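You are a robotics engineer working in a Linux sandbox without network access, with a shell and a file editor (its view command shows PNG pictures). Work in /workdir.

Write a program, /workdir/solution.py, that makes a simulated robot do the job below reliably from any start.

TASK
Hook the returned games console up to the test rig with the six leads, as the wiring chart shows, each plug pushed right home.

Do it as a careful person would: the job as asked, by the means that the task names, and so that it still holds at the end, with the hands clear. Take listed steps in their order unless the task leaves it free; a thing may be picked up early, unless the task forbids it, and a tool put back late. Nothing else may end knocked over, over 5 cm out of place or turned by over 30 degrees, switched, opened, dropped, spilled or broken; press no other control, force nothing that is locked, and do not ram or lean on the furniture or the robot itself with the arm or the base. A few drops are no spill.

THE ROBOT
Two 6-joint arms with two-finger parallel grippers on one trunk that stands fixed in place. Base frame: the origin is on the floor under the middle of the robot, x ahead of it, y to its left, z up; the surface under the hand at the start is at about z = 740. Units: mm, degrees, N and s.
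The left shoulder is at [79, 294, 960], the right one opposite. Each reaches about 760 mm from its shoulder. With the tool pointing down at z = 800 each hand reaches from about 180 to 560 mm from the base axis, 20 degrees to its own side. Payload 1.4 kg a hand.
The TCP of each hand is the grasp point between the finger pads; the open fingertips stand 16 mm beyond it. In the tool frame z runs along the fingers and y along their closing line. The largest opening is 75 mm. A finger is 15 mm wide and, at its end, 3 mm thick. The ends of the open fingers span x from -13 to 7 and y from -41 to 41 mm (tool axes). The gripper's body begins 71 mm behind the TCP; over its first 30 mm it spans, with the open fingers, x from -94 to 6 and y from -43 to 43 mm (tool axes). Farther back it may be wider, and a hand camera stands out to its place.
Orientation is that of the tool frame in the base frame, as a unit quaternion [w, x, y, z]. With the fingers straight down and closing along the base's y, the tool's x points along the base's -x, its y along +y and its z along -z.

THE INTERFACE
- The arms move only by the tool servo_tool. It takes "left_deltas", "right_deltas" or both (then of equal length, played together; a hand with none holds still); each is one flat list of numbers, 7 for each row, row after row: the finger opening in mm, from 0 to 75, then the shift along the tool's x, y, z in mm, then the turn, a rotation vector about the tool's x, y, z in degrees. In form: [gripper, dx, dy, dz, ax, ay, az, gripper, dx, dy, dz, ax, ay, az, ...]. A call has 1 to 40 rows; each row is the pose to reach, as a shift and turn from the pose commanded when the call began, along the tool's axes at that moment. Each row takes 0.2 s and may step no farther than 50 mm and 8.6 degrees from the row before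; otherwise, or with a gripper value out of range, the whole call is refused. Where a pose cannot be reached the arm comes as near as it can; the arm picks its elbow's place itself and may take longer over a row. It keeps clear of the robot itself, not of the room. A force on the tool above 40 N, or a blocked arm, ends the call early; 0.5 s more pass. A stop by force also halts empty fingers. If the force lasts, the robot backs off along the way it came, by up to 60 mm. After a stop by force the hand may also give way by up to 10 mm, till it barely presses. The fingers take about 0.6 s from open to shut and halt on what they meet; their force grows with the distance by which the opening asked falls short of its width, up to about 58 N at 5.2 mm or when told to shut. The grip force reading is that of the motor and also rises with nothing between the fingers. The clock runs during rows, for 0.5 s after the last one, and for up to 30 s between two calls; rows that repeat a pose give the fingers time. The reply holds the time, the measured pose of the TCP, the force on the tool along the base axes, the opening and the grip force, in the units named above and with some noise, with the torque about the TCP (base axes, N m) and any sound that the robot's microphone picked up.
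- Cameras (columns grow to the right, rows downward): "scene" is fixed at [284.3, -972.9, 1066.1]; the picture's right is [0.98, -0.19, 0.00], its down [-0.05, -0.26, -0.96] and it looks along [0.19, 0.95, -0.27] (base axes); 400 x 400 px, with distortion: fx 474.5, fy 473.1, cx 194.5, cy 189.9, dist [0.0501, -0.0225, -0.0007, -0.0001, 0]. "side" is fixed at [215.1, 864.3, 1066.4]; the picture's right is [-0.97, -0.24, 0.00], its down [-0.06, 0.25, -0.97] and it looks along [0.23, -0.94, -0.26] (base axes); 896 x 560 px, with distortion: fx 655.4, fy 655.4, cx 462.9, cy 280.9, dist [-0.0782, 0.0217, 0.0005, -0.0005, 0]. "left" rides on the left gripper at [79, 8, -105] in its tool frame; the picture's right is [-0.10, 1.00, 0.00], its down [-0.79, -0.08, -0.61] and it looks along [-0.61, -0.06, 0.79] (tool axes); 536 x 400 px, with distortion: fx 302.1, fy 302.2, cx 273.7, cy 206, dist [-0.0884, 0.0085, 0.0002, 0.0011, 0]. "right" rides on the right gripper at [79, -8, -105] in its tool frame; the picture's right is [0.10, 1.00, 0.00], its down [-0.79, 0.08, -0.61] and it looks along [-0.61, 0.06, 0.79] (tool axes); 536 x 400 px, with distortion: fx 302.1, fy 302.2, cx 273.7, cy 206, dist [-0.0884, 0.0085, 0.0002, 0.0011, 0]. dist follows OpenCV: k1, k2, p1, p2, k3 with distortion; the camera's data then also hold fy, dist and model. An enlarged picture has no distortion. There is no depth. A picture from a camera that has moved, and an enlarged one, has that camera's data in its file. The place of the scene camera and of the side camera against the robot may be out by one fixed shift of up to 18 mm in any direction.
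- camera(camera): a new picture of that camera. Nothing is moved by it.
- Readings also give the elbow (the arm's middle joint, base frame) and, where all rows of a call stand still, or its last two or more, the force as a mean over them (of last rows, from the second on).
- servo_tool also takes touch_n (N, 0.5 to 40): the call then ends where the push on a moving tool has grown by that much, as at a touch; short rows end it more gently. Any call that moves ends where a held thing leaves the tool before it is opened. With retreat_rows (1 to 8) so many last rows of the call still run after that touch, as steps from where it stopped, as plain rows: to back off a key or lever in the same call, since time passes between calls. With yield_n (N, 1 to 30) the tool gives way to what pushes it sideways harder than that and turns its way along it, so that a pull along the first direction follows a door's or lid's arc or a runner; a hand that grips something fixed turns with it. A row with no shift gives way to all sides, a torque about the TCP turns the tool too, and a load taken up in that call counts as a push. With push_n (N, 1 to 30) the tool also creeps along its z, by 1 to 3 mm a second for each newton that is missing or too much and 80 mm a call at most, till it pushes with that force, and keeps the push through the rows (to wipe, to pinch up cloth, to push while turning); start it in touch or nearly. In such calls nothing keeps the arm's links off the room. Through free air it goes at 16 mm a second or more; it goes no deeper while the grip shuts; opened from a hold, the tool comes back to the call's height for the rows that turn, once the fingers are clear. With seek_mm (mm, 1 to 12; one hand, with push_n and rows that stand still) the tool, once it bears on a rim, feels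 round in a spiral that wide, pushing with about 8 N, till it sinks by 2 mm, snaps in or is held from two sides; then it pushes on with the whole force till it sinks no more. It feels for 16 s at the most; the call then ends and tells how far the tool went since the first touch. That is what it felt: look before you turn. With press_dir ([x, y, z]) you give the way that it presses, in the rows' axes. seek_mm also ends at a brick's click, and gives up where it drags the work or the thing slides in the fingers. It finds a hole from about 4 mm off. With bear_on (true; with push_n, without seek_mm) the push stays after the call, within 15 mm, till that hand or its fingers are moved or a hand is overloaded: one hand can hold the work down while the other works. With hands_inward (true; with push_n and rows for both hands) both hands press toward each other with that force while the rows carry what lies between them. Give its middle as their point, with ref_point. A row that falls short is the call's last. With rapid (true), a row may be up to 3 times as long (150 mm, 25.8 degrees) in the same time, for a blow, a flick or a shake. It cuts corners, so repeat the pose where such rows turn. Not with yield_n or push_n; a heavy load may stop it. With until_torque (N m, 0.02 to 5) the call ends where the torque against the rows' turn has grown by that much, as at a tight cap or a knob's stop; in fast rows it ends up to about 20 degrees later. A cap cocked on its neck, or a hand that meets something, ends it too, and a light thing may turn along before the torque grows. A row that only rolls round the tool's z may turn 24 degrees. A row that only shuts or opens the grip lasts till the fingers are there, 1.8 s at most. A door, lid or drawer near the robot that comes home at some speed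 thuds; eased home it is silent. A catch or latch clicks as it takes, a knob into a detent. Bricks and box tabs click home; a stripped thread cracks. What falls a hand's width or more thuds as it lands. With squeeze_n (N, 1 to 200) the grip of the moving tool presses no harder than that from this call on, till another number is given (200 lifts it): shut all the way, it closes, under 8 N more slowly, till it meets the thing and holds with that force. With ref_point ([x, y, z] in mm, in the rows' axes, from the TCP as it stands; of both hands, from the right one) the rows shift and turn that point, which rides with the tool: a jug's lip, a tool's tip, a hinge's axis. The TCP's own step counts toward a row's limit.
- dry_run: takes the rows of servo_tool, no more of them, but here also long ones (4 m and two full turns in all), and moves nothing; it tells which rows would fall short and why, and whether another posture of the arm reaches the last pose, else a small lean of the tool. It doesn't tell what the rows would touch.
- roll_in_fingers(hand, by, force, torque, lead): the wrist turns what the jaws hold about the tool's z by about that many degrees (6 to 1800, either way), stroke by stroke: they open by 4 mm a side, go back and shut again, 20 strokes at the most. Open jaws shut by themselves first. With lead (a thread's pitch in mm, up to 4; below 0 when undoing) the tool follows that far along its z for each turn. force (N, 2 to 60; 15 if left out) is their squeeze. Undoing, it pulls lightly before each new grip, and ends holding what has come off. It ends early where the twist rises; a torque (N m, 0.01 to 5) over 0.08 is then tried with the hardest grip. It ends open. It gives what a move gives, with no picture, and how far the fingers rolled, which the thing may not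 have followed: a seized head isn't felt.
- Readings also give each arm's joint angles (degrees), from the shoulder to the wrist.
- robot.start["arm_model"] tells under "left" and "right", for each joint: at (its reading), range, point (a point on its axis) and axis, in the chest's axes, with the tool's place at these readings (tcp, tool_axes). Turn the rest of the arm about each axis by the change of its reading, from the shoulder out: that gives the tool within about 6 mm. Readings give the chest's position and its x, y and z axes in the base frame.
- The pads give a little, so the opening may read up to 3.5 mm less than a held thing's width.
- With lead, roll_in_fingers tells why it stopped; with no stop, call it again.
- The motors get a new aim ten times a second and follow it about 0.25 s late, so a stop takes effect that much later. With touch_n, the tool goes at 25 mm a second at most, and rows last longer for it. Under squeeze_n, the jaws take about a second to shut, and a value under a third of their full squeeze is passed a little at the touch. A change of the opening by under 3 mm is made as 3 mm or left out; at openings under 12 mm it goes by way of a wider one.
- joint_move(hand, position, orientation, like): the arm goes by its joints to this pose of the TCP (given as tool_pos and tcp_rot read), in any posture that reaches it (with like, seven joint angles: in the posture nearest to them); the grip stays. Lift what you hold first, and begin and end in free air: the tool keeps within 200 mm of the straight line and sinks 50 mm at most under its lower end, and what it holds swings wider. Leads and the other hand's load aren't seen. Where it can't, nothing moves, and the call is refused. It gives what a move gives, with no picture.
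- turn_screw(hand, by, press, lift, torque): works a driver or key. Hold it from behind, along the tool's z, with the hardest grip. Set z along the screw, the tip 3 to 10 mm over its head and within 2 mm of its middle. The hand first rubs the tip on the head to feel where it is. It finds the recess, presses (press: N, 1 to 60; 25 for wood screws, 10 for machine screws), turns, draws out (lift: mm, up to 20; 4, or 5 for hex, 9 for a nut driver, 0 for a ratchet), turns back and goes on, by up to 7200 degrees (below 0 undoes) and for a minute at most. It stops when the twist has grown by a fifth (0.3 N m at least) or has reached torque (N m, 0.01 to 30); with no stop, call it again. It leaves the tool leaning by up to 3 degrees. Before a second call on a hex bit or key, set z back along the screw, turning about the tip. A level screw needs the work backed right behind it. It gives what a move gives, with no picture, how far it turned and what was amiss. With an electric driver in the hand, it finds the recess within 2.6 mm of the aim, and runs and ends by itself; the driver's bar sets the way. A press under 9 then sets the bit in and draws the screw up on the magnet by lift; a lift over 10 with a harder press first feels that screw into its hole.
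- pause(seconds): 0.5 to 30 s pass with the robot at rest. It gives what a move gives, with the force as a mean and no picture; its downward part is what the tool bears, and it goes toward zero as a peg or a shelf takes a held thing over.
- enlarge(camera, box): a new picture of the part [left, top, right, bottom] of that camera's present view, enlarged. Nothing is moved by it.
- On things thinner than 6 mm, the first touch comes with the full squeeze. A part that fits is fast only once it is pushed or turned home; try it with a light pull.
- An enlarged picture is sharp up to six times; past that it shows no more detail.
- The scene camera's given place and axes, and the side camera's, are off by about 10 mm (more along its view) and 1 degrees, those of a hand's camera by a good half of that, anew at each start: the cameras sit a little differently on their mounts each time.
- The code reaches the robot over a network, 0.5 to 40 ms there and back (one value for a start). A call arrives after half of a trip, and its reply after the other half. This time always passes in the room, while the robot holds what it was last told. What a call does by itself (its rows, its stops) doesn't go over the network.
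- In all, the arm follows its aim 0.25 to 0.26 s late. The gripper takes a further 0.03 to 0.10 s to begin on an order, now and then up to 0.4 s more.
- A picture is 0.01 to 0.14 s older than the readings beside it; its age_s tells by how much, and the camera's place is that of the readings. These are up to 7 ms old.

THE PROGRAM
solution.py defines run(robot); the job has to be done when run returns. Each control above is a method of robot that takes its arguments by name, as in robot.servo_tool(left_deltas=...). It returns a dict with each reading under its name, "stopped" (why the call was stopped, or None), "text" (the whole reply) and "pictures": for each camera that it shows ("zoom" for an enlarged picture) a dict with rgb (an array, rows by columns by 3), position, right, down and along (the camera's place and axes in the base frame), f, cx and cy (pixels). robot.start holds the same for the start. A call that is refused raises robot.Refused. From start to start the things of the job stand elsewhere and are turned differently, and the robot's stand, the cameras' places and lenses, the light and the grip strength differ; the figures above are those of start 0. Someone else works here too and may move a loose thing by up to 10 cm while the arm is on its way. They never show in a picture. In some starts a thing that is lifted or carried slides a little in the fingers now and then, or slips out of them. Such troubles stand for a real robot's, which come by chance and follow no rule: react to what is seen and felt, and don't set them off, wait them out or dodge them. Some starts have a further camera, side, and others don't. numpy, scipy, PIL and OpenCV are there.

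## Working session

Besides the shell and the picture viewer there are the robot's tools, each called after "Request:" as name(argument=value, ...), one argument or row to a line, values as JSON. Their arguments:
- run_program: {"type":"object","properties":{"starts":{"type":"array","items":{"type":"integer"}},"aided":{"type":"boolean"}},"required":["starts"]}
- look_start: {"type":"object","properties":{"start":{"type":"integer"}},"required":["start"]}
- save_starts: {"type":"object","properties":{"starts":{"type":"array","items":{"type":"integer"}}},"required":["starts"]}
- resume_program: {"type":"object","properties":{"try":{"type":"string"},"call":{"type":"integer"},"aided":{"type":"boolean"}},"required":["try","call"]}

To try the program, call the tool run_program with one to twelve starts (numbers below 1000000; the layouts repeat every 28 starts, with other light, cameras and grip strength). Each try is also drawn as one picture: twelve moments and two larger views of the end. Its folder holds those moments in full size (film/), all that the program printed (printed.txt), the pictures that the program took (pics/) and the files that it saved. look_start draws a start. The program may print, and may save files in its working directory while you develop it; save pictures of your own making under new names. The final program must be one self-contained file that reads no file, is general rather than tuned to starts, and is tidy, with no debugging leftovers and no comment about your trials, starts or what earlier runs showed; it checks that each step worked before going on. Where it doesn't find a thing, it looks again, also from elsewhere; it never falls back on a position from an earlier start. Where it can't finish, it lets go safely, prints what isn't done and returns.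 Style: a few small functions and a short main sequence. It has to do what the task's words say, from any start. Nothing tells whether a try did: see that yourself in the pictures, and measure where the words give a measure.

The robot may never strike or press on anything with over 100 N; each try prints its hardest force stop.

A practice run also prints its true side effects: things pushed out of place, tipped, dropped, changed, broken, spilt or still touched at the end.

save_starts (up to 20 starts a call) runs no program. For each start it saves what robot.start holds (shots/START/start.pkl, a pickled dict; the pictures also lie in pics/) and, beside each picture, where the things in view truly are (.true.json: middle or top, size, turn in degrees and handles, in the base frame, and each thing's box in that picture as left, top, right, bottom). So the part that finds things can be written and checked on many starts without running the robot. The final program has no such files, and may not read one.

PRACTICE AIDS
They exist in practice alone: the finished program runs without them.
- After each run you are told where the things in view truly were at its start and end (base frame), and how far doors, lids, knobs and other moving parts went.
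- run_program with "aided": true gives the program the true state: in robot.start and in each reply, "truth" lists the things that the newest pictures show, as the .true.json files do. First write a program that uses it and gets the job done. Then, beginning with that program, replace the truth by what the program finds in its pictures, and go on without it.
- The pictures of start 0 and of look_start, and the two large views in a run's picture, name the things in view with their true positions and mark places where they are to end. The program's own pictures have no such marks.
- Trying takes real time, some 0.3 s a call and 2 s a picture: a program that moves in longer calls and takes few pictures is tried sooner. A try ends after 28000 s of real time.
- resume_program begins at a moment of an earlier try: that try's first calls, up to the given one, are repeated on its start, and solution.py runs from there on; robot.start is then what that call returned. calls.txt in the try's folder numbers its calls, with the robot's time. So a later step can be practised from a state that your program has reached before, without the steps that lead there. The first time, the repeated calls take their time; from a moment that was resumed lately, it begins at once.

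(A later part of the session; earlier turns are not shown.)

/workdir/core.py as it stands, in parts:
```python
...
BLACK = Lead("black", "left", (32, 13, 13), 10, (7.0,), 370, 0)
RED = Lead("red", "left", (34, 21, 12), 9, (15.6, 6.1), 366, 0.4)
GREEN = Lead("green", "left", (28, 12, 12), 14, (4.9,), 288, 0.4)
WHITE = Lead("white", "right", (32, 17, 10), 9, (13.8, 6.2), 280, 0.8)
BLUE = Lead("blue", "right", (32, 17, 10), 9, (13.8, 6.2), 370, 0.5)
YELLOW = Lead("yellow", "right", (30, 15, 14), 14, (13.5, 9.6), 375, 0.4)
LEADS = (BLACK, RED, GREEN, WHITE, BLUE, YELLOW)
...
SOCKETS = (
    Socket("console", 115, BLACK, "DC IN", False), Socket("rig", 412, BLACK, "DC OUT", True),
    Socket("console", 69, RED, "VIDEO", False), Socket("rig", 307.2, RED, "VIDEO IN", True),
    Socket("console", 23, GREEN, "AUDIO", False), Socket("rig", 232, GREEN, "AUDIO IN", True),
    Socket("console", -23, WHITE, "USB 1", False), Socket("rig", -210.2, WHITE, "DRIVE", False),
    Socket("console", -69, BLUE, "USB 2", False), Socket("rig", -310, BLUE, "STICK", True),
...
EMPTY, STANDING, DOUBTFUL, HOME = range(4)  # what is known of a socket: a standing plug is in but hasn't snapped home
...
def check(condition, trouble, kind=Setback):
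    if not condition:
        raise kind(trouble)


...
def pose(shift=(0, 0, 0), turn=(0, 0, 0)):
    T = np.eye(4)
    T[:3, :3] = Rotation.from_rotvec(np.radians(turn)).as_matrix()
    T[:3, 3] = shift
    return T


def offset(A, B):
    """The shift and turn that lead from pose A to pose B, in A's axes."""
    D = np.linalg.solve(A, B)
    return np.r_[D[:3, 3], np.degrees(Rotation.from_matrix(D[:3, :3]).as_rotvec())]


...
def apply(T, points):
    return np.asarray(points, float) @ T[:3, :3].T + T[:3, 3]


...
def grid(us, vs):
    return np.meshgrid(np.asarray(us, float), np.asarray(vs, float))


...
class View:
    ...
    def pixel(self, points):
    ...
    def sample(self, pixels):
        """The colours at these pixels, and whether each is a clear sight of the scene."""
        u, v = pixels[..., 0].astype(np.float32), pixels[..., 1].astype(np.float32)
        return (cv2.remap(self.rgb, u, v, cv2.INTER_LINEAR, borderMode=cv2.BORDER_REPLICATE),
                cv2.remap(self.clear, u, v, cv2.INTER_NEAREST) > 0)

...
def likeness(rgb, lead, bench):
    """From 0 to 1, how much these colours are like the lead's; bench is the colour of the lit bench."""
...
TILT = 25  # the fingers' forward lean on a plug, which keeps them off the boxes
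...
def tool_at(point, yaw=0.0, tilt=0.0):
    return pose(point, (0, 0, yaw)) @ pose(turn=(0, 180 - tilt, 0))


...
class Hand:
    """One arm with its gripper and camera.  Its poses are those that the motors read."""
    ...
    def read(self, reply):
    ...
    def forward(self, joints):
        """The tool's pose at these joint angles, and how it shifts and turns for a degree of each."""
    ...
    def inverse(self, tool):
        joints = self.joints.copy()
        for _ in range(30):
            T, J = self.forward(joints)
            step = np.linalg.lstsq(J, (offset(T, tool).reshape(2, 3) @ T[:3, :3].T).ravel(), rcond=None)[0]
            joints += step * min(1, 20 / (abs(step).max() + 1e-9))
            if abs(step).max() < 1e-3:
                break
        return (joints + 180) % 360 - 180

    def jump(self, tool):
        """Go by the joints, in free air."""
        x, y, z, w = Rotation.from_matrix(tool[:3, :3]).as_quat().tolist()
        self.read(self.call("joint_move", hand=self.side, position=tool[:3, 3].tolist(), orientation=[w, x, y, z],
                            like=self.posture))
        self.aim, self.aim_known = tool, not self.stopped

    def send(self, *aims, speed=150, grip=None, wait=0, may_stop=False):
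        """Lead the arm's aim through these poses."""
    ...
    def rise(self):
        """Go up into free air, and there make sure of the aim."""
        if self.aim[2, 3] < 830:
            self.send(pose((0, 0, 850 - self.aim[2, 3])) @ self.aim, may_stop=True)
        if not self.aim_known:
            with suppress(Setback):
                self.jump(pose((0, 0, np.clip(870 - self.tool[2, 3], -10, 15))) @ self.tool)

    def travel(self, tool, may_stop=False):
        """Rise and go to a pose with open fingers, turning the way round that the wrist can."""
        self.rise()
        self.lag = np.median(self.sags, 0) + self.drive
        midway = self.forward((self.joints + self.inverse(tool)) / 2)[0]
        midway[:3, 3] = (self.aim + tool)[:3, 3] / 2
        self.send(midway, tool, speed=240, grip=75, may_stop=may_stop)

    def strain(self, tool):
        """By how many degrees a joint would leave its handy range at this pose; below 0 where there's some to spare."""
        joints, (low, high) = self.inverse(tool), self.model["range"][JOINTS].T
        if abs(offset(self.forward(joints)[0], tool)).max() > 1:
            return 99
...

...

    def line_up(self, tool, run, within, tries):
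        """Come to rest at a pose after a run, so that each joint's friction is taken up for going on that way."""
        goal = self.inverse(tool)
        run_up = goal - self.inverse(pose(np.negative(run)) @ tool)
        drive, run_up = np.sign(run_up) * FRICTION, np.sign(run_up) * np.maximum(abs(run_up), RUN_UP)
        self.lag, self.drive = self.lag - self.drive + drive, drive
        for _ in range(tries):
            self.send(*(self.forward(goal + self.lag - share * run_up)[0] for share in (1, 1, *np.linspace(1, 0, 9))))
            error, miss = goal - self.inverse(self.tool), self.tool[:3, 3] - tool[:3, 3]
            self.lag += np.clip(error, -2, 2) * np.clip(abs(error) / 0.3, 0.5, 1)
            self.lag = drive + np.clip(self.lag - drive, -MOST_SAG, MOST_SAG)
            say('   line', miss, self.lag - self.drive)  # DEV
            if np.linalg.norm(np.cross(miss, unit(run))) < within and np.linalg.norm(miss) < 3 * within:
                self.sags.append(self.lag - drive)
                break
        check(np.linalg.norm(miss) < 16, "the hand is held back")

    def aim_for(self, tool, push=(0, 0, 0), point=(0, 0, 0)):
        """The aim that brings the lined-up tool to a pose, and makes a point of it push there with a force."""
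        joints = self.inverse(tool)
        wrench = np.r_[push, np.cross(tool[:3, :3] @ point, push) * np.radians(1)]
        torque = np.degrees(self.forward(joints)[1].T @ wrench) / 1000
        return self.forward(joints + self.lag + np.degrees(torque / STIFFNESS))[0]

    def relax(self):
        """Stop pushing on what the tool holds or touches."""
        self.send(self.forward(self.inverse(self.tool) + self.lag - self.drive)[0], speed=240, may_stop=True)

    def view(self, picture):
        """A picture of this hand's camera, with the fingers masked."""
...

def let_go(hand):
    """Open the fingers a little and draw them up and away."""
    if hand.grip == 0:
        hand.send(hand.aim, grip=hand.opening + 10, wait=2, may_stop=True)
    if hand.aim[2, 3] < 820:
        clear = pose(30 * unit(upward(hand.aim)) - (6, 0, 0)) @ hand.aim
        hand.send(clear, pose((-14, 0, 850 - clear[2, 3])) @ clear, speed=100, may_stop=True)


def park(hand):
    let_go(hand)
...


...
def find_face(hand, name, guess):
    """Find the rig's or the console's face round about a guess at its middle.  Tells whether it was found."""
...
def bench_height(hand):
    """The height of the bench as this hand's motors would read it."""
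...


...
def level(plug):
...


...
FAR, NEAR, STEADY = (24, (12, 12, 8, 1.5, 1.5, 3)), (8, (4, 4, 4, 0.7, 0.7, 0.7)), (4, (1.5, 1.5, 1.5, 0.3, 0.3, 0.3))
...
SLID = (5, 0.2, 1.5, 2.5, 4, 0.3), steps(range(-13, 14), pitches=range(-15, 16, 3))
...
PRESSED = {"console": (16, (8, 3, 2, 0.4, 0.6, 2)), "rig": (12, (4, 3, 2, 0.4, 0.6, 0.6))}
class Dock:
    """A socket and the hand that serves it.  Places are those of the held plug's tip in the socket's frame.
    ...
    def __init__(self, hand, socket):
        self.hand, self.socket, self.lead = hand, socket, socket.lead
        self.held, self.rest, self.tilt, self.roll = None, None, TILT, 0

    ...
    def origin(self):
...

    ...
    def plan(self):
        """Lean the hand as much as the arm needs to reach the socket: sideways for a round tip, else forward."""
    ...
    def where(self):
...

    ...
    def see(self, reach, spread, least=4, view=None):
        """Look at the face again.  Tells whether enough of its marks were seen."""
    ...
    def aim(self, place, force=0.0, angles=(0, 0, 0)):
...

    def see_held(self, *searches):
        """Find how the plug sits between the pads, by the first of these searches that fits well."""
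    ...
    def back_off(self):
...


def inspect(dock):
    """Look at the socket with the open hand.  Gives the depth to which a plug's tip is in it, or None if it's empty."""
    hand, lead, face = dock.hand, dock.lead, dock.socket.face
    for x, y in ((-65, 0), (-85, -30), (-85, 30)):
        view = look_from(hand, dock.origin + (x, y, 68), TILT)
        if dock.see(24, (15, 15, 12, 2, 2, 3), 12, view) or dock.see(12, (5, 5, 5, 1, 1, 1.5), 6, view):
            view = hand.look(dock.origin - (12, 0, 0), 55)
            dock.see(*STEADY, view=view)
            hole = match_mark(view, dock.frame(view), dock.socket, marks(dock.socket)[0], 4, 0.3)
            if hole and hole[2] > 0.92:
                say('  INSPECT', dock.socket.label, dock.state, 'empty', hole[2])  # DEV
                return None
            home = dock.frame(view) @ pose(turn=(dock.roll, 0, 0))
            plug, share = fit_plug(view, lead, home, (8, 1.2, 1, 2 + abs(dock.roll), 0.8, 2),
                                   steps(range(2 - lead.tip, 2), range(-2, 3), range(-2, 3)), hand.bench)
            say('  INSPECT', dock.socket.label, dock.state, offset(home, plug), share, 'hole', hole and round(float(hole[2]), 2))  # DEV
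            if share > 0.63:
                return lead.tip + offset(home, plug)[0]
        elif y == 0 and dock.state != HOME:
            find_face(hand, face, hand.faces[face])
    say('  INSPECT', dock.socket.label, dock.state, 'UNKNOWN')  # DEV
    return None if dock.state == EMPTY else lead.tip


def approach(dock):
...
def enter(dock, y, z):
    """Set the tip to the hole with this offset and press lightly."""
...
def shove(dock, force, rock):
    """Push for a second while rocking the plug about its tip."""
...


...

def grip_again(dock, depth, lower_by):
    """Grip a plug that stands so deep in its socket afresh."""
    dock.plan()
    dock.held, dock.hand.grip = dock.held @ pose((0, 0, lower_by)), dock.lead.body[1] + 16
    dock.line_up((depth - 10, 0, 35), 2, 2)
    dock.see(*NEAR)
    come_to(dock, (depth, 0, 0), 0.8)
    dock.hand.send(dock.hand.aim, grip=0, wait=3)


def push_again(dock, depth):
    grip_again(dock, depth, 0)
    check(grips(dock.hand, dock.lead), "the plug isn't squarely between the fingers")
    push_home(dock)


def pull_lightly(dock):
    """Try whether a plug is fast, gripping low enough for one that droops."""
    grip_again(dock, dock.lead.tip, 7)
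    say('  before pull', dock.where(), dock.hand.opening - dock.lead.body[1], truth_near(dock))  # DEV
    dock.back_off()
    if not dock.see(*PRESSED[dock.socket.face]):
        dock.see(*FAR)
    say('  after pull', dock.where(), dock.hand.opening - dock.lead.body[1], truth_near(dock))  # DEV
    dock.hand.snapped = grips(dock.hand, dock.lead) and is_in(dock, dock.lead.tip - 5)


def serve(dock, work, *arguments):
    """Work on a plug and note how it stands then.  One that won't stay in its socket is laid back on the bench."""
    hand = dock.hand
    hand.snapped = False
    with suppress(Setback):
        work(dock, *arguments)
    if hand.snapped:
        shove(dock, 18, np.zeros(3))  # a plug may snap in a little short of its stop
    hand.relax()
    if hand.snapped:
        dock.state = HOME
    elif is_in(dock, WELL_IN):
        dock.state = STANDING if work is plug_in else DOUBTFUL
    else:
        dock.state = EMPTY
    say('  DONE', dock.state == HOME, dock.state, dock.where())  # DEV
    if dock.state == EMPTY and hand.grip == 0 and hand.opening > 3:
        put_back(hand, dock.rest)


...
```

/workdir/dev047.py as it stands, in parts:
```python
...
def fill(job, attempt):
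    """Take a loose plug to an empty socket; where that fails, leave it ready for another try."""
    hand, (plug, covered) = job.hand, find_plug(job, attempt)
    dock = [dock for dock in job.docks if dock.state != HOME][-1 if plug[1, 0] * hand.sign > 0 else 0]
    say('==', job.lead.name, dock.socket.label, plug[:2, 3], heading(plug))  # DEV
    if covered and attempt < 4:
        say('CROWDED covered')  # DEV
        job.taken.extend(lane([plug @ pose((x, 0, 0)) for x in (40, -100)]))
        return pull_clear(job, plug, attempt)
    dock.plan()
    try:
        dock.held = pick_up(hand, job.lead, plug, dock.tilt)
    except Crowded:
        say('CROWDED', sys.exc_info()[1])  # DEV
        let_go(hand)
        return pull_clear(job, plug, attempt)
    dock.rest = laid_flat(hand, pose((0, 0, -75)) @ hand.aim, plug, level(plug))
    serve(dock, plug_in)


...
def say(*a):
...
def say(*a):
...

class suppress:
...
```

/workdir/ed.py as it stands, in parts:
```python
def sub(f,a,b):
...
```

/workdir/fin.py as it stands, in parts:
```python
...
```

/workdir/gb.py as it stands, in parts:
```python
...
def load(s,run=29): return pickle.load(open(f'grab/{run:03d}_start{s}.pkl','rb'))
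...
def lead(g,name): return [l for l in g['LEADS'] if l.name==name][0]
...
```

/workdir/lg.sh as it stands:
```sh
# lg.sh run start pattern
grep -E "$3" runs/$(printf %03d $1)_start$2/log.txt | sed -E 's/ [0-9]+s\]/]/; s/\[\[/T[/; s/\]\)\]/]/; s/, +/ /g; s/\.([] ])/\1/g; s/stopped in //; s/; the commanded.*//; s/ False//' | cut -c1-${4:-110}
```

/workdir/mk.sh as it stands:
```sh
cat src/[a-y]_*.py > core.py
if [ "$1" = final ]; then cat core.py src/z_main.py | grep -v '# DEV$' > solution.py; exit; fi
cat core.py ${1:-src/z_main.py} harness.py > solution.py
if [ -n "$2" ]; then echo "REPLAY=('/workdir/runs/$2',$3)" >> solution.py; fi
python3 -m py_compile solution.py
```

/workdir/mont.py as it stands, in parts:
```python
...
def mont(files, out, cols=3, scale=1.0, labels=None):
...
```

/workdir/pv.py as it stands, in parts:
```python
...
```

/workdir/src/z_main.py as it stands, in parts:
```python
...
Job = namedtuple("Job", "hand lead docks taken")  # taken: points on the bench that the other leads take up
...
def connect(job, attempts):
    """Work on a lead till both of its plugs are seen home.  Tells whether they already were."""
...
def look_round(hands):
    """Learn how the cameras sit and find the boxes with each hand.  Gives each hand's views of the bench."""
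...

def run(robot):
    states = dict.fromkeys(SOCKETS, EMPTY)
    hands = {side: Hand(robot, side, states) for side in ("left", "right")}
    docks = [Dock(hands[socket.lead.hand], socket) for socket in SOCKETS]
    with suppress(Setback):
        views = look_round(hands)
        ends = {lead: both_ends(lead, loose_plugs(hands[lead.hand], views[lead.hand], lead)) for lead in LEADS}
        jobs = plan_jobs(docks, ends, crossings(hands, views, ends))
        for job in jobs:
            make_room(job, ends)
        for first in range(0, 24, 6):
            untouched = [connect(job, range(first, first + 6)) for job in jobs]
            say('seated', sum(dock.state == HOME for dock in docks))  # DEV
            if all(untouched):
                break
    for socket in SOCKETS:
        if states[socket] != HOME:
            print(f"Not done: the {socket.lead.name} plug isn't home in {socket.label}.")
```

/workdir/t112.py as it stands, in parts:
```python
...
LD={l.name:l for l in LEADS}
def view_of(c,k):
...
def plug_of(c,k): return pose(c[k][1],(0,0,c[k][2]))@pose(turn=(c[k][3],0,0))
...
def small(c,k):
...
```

View /workdir/tmp/a.png

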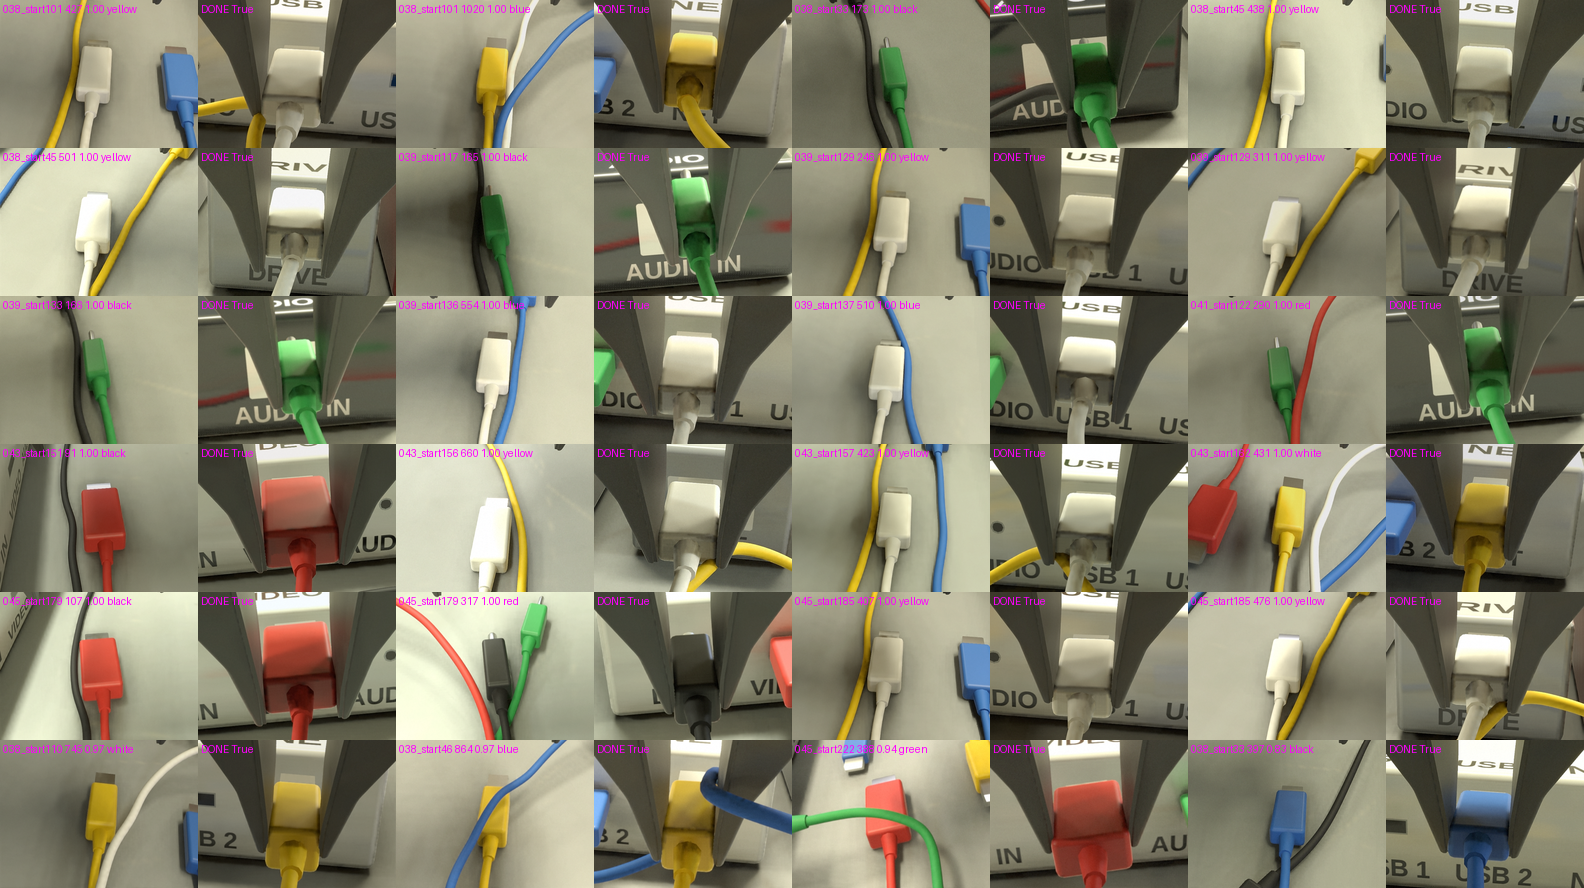

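```bash
cd /workdir; cat > t114.py <<'E'
from t112 import *
import glob,re
def beside(view,lead,plug,bench,others):
    length,width,height=lead.body
    out=[[0]*6]
    for side in(-1,1):
        xs,ys=grid(np.arange(-length-4,14-length,0.5),side*(width/2+np.arange(0,13,0.5)))
        colours,seen=view.sample(view.pixel(apply(level(plug),np.stack([xs,ys,0*xs+2.3-height/2],-1))))
        inner,outer=colours[:-8],colours[8:]
        f=[np.minimum(likeness(inner,o,bench),likeness(inner,o,outer))*seen[:-8]*seen[8:]*(o.name in others) for o in LEADS]
        out.append([(((x>0.8).sum(0)/2)>=2).mean() for x in f])
    out=np.max(out,0); return out.max(),LEADS[out.argmax()].name
done={}
for c in P:
    d=done.setdefault(c['run'],set())
    c['s']=beside(view_of(c,'hover'),LD[c['lead']],plug_of(c,'hover'),c['cal'][2],d-{c['lead']})
    if c['out'].startswith('DONE True'): d.add(c['lead'])
S=sorted(P,key=lambda c:-c['s'][0])[:24]
ims=[];lab=[]
for c in S:
    ims+=[small(c,'hover'),small(c,'held')]; lab+=[f"{c['run']} {c['hover'][0]} {c['s'][0]:.2f} {c['s'][1]}",c['out']]
mont(ims,'tmp/a.png',8,0.37,lab)
z=[]
for f in glob.glob('runs/04[135]_*/log.txt'):
    L=open(f).read().split('\n')
    for i,l in enumerate(L):
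        m=re.search(r'width (\S+)',l)
        if m and -3<float(m.group(1))<1 and 'down' in L[i-1]: z.append(float(L[i-1].split()[-1]))
print(len(z),np.percentile(z,[1,5,25,50,75,95,99]))
E
python3 t114.py
```

```text
439 [ -2.0124  -0.771    1.525   39.97   122.925  181.182  218.2588]
```

View /workdir/tmp/a.png

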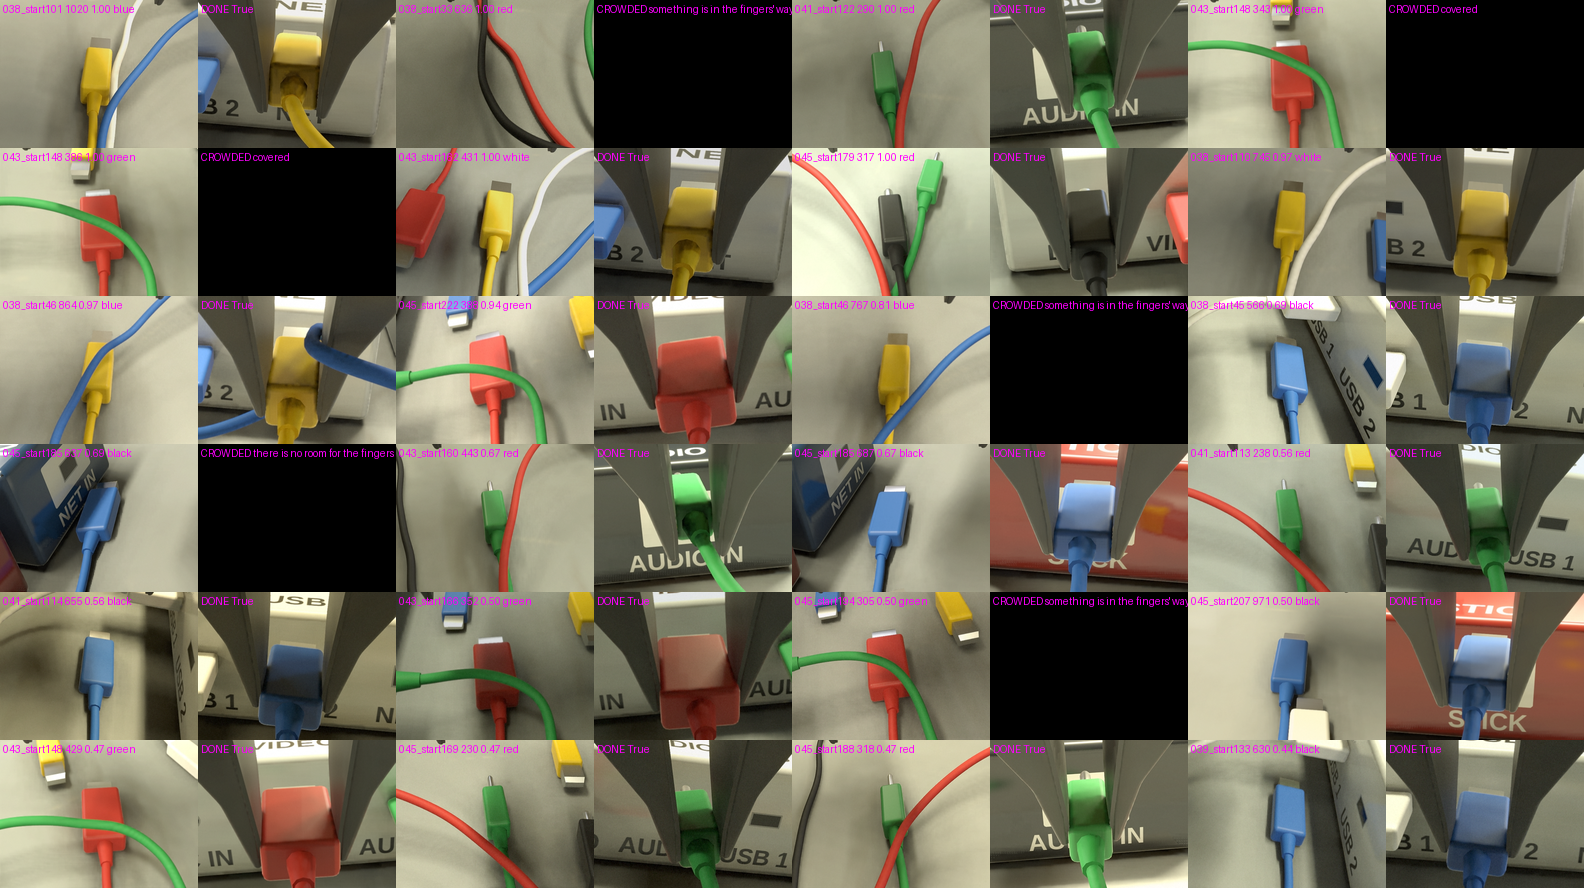

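```bash
cd /workdir; rm tmp/picks.pkl; cat ed.py; cat > tmp/e.py <<'E'
from ed import *
sub('e_hand', '''        joints = self.joints.copy()
        for _ in range(30):''', '''        joints = self.joints.copy()
        joints[2] = max(joints[2], 45)  # from a straight elbow the search might bend it the wrong way
        for _ in range(30):''')
sub('e_hand', '''        """Go up into free air, and there make sure of the aim."""''', '''        """Go up into free air, and there make sure of the aim, drawing back so that a stretched arm bends again."""''')
sub('e_hand', '''self.jump(pose((0, 0, np.clip(870''', '''self.jump(pose((-20, 0, np.clip(870''')
sub('e_hand', '''self.send(midway, tool, speed=240, grip=75''', '''self.send(midway, tool, speed=240 if self.aim_known else 60, grip=75''')
sub('e_hand', '''    def line_up(self, tool, run, within, tries):
        """Come to rest at a pose after a run, so that each joint's friction is taken up for going on that way."""
        goal = self.inverse(tool)
''', '''    def joints_for(self, tool):
        check(self.strain(tool) < 12, "the arm would be overstretched")
        return self.inverse(tool)

    def line_up(self, tool, run, within, tries):
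        """Come to rest at a pose after a run, so that each joint's friction is taken up for going on that way."""
        goal = self.joints_for(tool)
''')
sub('e_hand', '''        joints = self.inverse(tool)
        wrench''', '''        joints = self.joints_for(tool)
        wrench''')
sub('e_hand', '''        self.send(self.forward(self.inverse(self.tool) + self.lag - self.drive)[0], speed=240, may_stop=True)''',
'''        self.send(self.forward(self.inverse(self.tool) + self.lag - self.drive)[0], speed=240, may_stop=True)''')
sub('f_find', '''    let_go(hand)
    hand.travel(tool_at((330, hand.sign * 480, 900)), may_stop=True)
''', '''    let_go(hand)
    for _ in range(3):
        hand.travel(tool_at((330, hand.sign * 480, 900)), may_stop=True)
        if not hand.stopped:
            break
''')
sub('h_dock', '''self.held, self.rest, self.tilt, self.roll = None, None, TILT, 0''', '''self.held, self.rest, self.tilt, self.roll, self.tested = None, None, TILT, 0, False''')
sub('h_dock', '''    """Look at the socket with the open hand.  Gives the depth to which a plug's tip is in it, or None if it's empty."""
    hand, lead, face = dock.hand, dock.lead, dock.socket.face
''', '''    """Look at the socket with the open hand.  Gives the depth to which a plug's tip is in it, or None if it's empty.

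    A plug that can't be seen standing straight in it is in doubt till it has been tested.
    """
    hand, lead, face, misfits = dock.hand, dock.lead, dock.socket.face, 0
''')
sub('h_dock', '''                return lead.tip + offset(home, plug)[0]
        elif y == 0 and dock.state != HOME:
            find_face(hand, face, hand.faces[face])
''', '''                return lead.tip + offset(home, plug)[0]
            misfits += 1
        elif y == 0:
            find_face(hand, face, hand.faces[face])
    if misfits > 1 and not dock.tested:
        dock.state = min(dock.state, DOUBTFUL)
''')
sub('h_dock', '''def grip_again(dock, depth, lower_by):
    """Grip a plug that stands so deep in its socket afresh."""
    dock.plan()
    dock.held, dock.hand.grip = dock.held @ pose((0, 0, lower_by)), dock.lead.body[1] + 16
''', '''def grip_again(dock, depth, lower_by, play):
    """Grip a plug that stands so deep in its socket afresh, coming down with so much play between the fingers."""
    dock.plan()
    dock.held, dock.hand.grip = dock.held @ pose((0, 0, lower_by)), dock.lead.body[1] + play
''')
sub('h_dock', '''grip_again(dock, depth, 0)''', '''grip_again(dock, depth, 0, 16)''')
sub('h_dock', '''    """Try whether a plug is fast, gripping low enough for one that droops."""
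    grip_again(dock, dock.lead.tip, 7)''', '''    """Try whether a plug is fast, gripping low and wide enough for one that droops or stands askew."""
    grip_again(dock, dock.lead.tip, 7, 28)''')
sub('h_dock', '''    hand.snapped = False
    with suppress(Setback):
        work(dock, *arguments)
    if hand.snapped:
        shove(dock, 18, np.zeros(3))  # a plug may snap in a little short of its stop
''', '''    hand.snapped, dock.tested = False, work is pull_lightly
    with suppress(Setback):
        work(dock, *arguments)
        if hand.snapped:
            shove(dock, 18, np.zeros(3))  # a plug may snap in a little short of its stop
''')
sub('z_main', 'if covered and attempt < 4:', 'if covered and attempt % 6 < 4:')
E
PYTHONPATH=. python3 tmp/e.py; diff -r src src_old11 | grep -c '^[<>]'
```

```text
def sub(f,a,b):
    f='src/'+f+'.py'; s=open(f).read(); assert s.count(a)==1,(f,a,s.count(a)); open(f,'w').write(s.replace(a,b))
def between(f,a,b,new):
    f='src/'+f+'.py'; s=open(f).read(); i=s.index(a); j=s.index(b,i+1) if b else len(s); open(f,'w').write(s[:i]+new+s[j:])
54
```

```bash
cd /workdir; awk -F'[][ ]' '$2>=1455 && $2<=1484' runs/043_start166/log.txt | cut -c1-100 | head -24; python3 pv.py 4 0.6 43.166:1456,1458,1460,1466,1476,1478,1480,1483
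```

```text
[1456 2030s] face [6.2 12.8 5. 5.3 2.6 -3.8] 3
[1456 2030s] face [-0. 0. 0. -0. -0. -0.] 0
[1458 2032s] face [-11.6 17. -0. -1.6 -0.1 3.2] 4
[1458 2032s] face [0. 0. 0. -0. -0. -0.] 0
[1460 2034s] face [2.1 -14.9 11.9 2. -0.7 -3.5] 2
[1460 2034s] face [0. 0. 0. -0. -0. -0.] 0
[1460 2034s] INSPECT AUDIO True UNKNOWN
[1462 2037s] face [0.8 -5.2 0.9 -1.2 0.2 -0.3] 17
[1463 2037s] face [0.9 0.7 -0.2 0. 0.1 0.1] 11
[1463 2037s] INSPECT AUDIO IN True [-4.8 0.2 0.8 1.7 -0.2 1.3] 0.83 hole None
[1466 2044s] face [5.2 -19.7 11.9 1.7 0.3 -2.9] 2
[1466 2044s] face [-0. -0. -0. -0. -0. -0.] 0
[1468 2046s] face [-0. 0. 0. -0. -0. -0.] 0
[1468 2046s] face [-0. 0. 0. -0. -0. -0.] 0
[1470 2048s] face [0. -0. 0. -0. -0. -0.] 0
[1470 2048s] face [0. -0. 0. -0. -0. -0.] 0
[1470 2048s] INSPECT VIDEO True UNKNOWN
[1472 2051s] face [-1.1 1.7 -1.5 0.6 -0. 0.3] 13
[1473 2051s] face [1.1 -0. 0.8 0.1 -0. 0.2] 10
[1473 2051s] INSPECT VIDEO IN True [-2.4 -0.1 0.1 -0.8 2.1 1.1] 0.65 hole None
[1476 2057s] face [0. 0. 0. -0. -0. -0.] 0
[1476 2057s] face [0. 0. 0. -0. -0. -0.] 0
[1478 2059s] face [20.4 -20.1 7.2 0.7 1.5 -5.6] 3
[1478 2059s] face [0. 0. 0. -0. -0. -0.] 0
```

View /workdir/tmp/a.png

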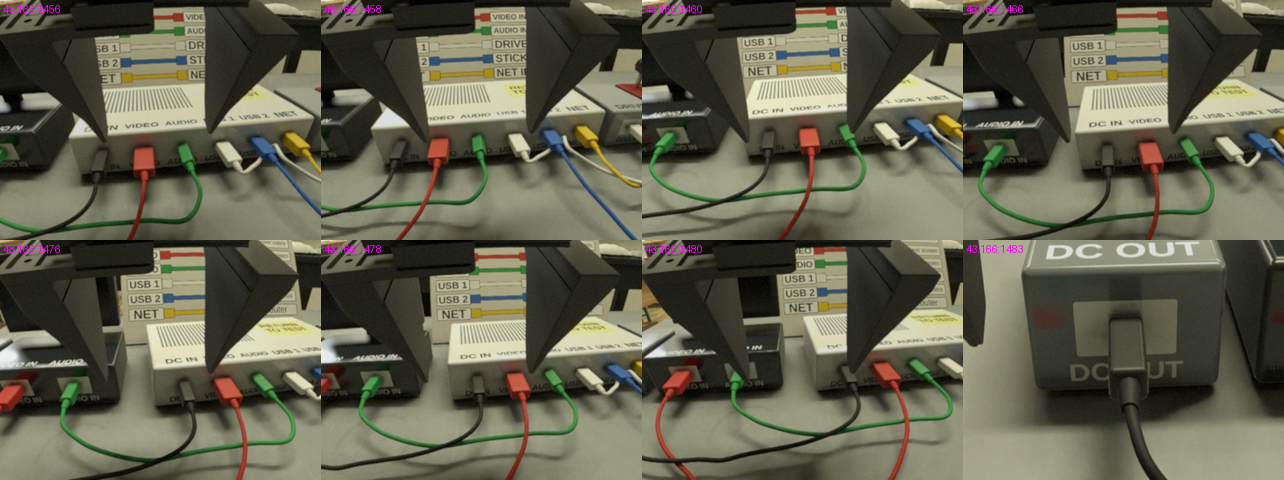

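```bash
cd /workdir; tail -2 runs/047_start213/calls.txt; python3 - <<'E'
s=open('src/z_main.py').read()
i=s.index('def run(robot):')
s=s[:i]+'''def run(robot):
    import pickle, glob
    st = pickle.load(open(sorted(glob.glob('/workdir/shots/*/start.pkl'))[0], 'rb'))
    robot.start = dict(robot.start, arm_model=st['arm_model'], pictures={s: robot.camera(camera=s)['pictures'][s] for s in ('left', 'right')})
    states = dict.fromkeys(SOCKETS, HOME)
    hands = {side: Hand(robot, side, states) for side in ("left", "right")}
    docks = [Dock(hands[socket.lead.hand], socket) for socket in SOCKETS]
    look_round(hands)
    for dock in docks:
        dock.rest = tool_at((440, dock.origin[1] - 60, bench_height(dock.hand) + 16), 60, TILT)
    jobs = [Job(hands[lead.hand], lead, [d for d in docks if d.lead is lead], []) for lead in (WHITE, BLUE, YELLOW, RED, BLACK, GREEN)]
    for first in range(0, 24, 6):
        untouched = [connect(job, range(first, first + 6)) for job in jobs]
        say('seated', sum(dock.state == HOME for dock in docks))
        if all(untouched):
            break
'''
open('tmp/m.py','w').write(s)
E
sh mk.sh tmp/m.py
```

```text
1519 1910.7 s enlarge
1520 1913.8 s servo_tool
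```

Request:
resume_program(
  try="047_start213",
  call=1520,
)

```text
start 213: the program ran to its end; ended at 2727 s after 504 calls; force stops 1, the hardest at 86 N; side effects: none; picture: runs/050_start213/film.png
truly, at the start (base frame, mm): black lead middle [380.0, 52.0, 742.0]; black plug middle [409.0, 259.0, 746.0], turned -8.0 degrees; black plug middle [349.0, -154.0, 746.0], turned 171.0 degrees; red lead middle [496.0, 138.0, 742.0]; red plug middle [490.0, 346.0, 746.0], turned 2.0 degrees; red plug middle [502.0, -69.0, 746.0], turned -178.0 degrees; green lead middle [367.0, 96.0, 743.0]; green plug middle [370.0, 264.0, 746.0], turned 0.0 degrees; green plug middle [360.0, -72.0, 749.0], turned 178.0 degrees; white lead middle [444.0, -370.0, 742.0]; white plug middle [446.0, -206.0, 745.0], turned -1.0 degrees; white plug middle [443.0, -533.0, 745.0], turned 179.0 degrees; blue lead middle [495.0, -382.0, 742.0]; blue plug middle [505.0, -174.0, 745.0], turned -3.0 degrees; blue plug middle [484.0, -590.0, 745.0], turned 177.0 degrees; yellow lead middle [420.0, -315.0, 742.0]
truly, at the end (base frame, mm): black lead middle [441.0, 132.0, 758.0]; black plug middle [519.0, 267.0, 774.0], turned -90.0 degrees; black plug middle [520.0, -12.0, 774.0], turned -90.0 degrees; red lead middle [466.0, 49.0, 758.0]; red plug middle [517.0, 162.0, 773.0], turned -90.0 degrees; red plug middle [517.0, -58.0, 773.0], turned -92.0 degrees; green lead middle [445.0, -8.0, 767.0]; green plug middle [523.0, 87.0, 774.0], turned -90.0 degrees; green plug middle [524.0, -104.0, 774.0], turned -91.0 degrees; white lead middle [456.0, -262.0, 763.0]; white plug middle [517.0, -152.0, 773.0], turned -87.0 degrees; white plug middle [518.0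, -355.0, 773.0], turned -91.0 degrees; blue lead middle [430.0, -337.0, 755.0]; blue plug middle [520.0, -197.0, 774.0], turned -87.0 degrees; blue plug middle [518.0, -456.0, 773.0], turned -88.0 degrees; yellow lead middle [448.0, -399.0, 765.0]
[462 2672s] seated 12
[504 2726s] seated 12
```

```bash
cd /workdir; sh lg.sh 50 213 'INSPECT|==|DONE|FAILED|pull|HEARD|STOP|CROWDED|PULL' 120 | head -60; python3 fin.py 50 213
```

```text
[81] INSPECT USB 1 3 [-5.3 -0.7 1.4 0.8 -0.6 6 ] 0.94 hole None
[84] INSPECT DRIVE 3 [-4.1 0.1 0.5 0.1 0.6 -1.2] 0.84 hole None
[88] INSPECT USB 2 3 [-3 -0.1 1.3 1.1 -0.4 2.9] 0.98 hole None
[91] INSPECT STICK 3 [-2.1 0.1 1 1 -0.2 1.6] 0.98 hole None
[95] INSPECT NET 3 empty 0.97
[98] INSPECT NET IN 3 [-1.3 0.2 0.6 -1.7 0.2 -3.1] 0.97 hole None
[121] == yellow NET [489.9 -240.1] 38.0
[149] HEARD servo_tool snap
[152] DONE True 3 [12.2 1.3 -0.5]
[157] INSPECT NET 3 [-1.2 0.2 1.1 -0.1 0.6 0.1] 0.98 hole None
[160] INSPECT NET IN 3 [-2.2 0.5 1.3 0.4 0.4 -2.4] 0.88 hole None
[164] INSPECT VIDEO 3 [-3 0.1 0.8 -0.2 -0.5 0.3] 0.92 hole None
[167] INSPECT VIDEO IN 3 [-2.2 0 -0.3 1.9 1.4 0.3] 0.81 hole None
[171] INSPECT DC IN 3 empty 0.98
[174] INSPECT DC OUT 3 [0.7 -0.1 -0.8 -1.6 0.5 -0.1] 0.93 hole None
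[197] == black DC IN [365.4 30.1] -146.69
[231] HEARD servo_tool snap
[234] DONE True 3 [8.3 -0.8 0 ]
[239] INSPECT DC IN 3 [2 -0.5 -1.2 -3 0.4 -0.7] 0.78 hole None
[242] INSPECT DC OUT 3 [0.4 -0.3 -0.7 -2.1 0.4 -0.9] 0.93 hole None
[246] INSPECT AUDIO 3 empty 0.96
[249] INSPECT AUDIO IN 3 empty 0.95
[272] == green AUDIO IN [312.5 136.2] 104.95
[272] CROWDED there is no room for the fingers
[278] PULL green [317.9 116.2] [339.5 128.7] -34 99.0 99.0 30.64 -6.42
[289] INSPECT AUDIO 0 empty 0.96
[292] INSPECT AUDIO IN 0 empty 0.95
[315] == green AUDIO [507.1 -129.5] -39.49
[345] HEARD servo_tool snap
[348] DONE True 3 [12.5 -1.9 -0.3]
[353] INSPECT AUDIO 3 [-0.2 -0.6 0.3 -1.2 0 -0.9] 1.0 hole None
[356] INSPECT AUDIO IN 0 empty 0.95
[379] == green AUDIO IN [322.9 137.7] 106.43
[379] CROWDED there is no room for the fingers
[385] PULL green [328.9 117.3] [350.6 129.8] -34 99.0 99.0 30.56 -6.18
[396] INSPECT AUDIO 3 [-0.8 0.2 0.5 -0.8 -0.1 -1.2] 0.98 hole None
[399] INSPECT AUDIO IN 0 empty 0.95
[422] == green AUDIO IN [349.9 150.9] 92.64
[450] HEARD servo_tool snap
[453] DONE True 3 [12.7 -0.4 -0.4]
[458] INSPECT AUDIO 3 [-0.1 -0.4 0.6 -0.9 -0.2 -1 ] 0.96 hole None
[461] INSPECT AUDIO IN 3 [-1.9 -0 -0.3 1.6 0.4 -0.2] 0.86 hole None
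[465] INSPECT USB 1 3 [-5.5 -0.2 1.6 1.4 -0.7 3.5] 1.0 hole None
[468] INSPECT DRIVE 3 [-4.5 0.2 0.3 -0 0.6 -1.3] 0.83 hole None
[472] INSPECT USB 2 3 [-4.3 0.7 2.2 -0.7 -0.4 1.4] 0.97 hole None
[475] INSPECT STICK 3 [-2.9 0 1.6 -0.5 -0.2 1.1] 0.95 hole None
[479] INSPECT NET 3 [-4.2 0.4 1.7 -0.8 0.2 0.9] 0.98 hole None
[482] INSPECT NET IN 3 [-2.3 0.4 1.3 0.2 0.4 -2.4] 0.88 hole None
[486] INSPECT VIDEO 3 [-4 0.4 1.5 0.8 -0.6 -1.3] 0.95 hole None
[489] INSPECT VIDEO IN 3 [-2.4 0.2 1 0.9 -0.3 0.2] 1.0 hole None
[493] INSPECT DC IN 3 [1 -0.5 -0.7 -2.3 0.2 -0.5] 0.86 hole None
[496] INSPECT DC OUT 3 [0.6 -0.2 -0.8 -2.3 0.4 -0.2] 0.9 hole None
[500] INSPECT AUDIO 3 [-1.1 -0.2 0.6 -0.9 -0.2 -0.9] 0.96 hole None
[503] INSPECT AUDIO IN 3 [-2.3 0.1 0 1.3 0.2 0.1] 0.83 hole None
```

View /workdir/tmp/a.png

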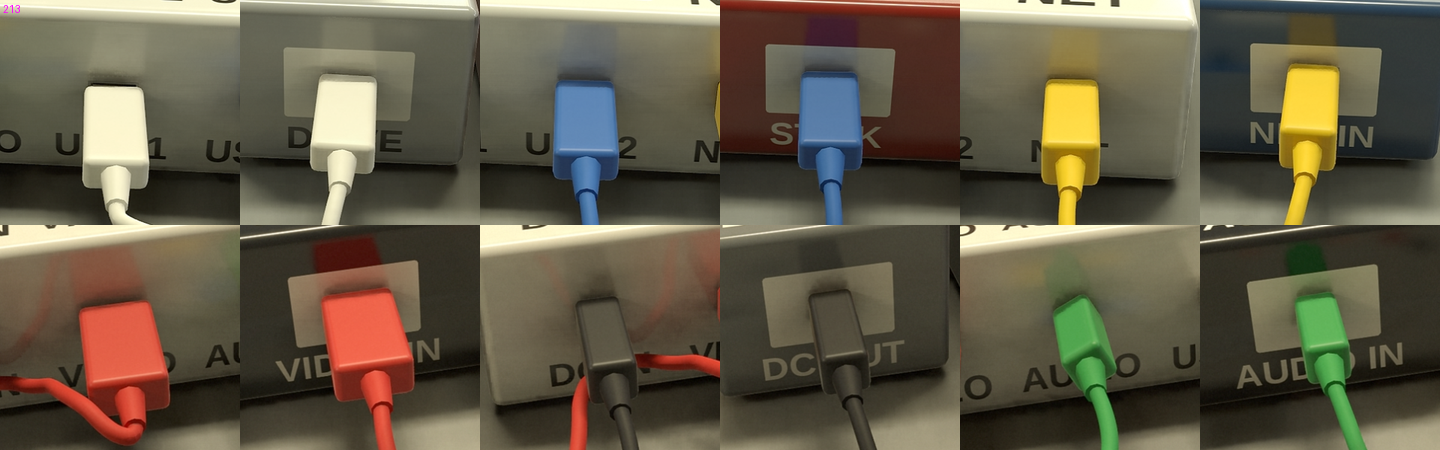

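```bash
cd /workdir; python3 - <<'E'
s=open('src/z_main.py').read()
i=s.index('    for socket in SOCKETS:\n        if states')
s=s[:i]+'''        dock = docks[(6, 7, 8, 9, 2, 3, 10, 11, 6, 8, 0, 5)[int(abs(robot.start['left_tool_pos'][0]) * 10) % 12]]
        say('== SABOTAGE', dock.socket.label)
        with suppress(Setback):
            sabotage(dock)
        let_go(dock.hand)
        park(dock.hand)
        states.update(dict.fromkeys(SOCKETS, HOME))
        dock.tested = False
        for first in range(0, 12, 6):
            untouched = [connect(job, range(first, first + 6)) for job in jobs]
            say('seated after sabotage', dock.socket.label, sum(d.state == HOME for d in docks))
            if all(untouched):
                break


def sabotage(dock):
    hand = dock.hand
    inspect(dock)
    grip_again(dock, dock.lead.tip, 0, 16)
    for force in (6, 12, 18, 24, 30):
        hand.send(dock.aim((dock.lead.tip - 2, 0, 0), -force), speed=60, wait=2, may_stop=True)
        dock.see(*PRESSED[dock.socket.face])
        say('  sab pull', force, dock.where())
        if dock.state != HOME:
            break
    else:
        hand.relax()
        return
    dock.back_off()
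    dock.see(*FAR)
    dock.see_held(SLID)
    enter(dock, 0, 0)
    hand.send(dock.aim((5, 0, 0), 2), dock.aim((5, 0, 0), 2, (0, 0, 22)), speed=40, wait=2, may_stop=True)
    say('  sab left at', dock.where())
'''
open('tmp/m.py','w').write(s)
E
sh mk.sh tmp/m.py
```

```text
(no output)
```

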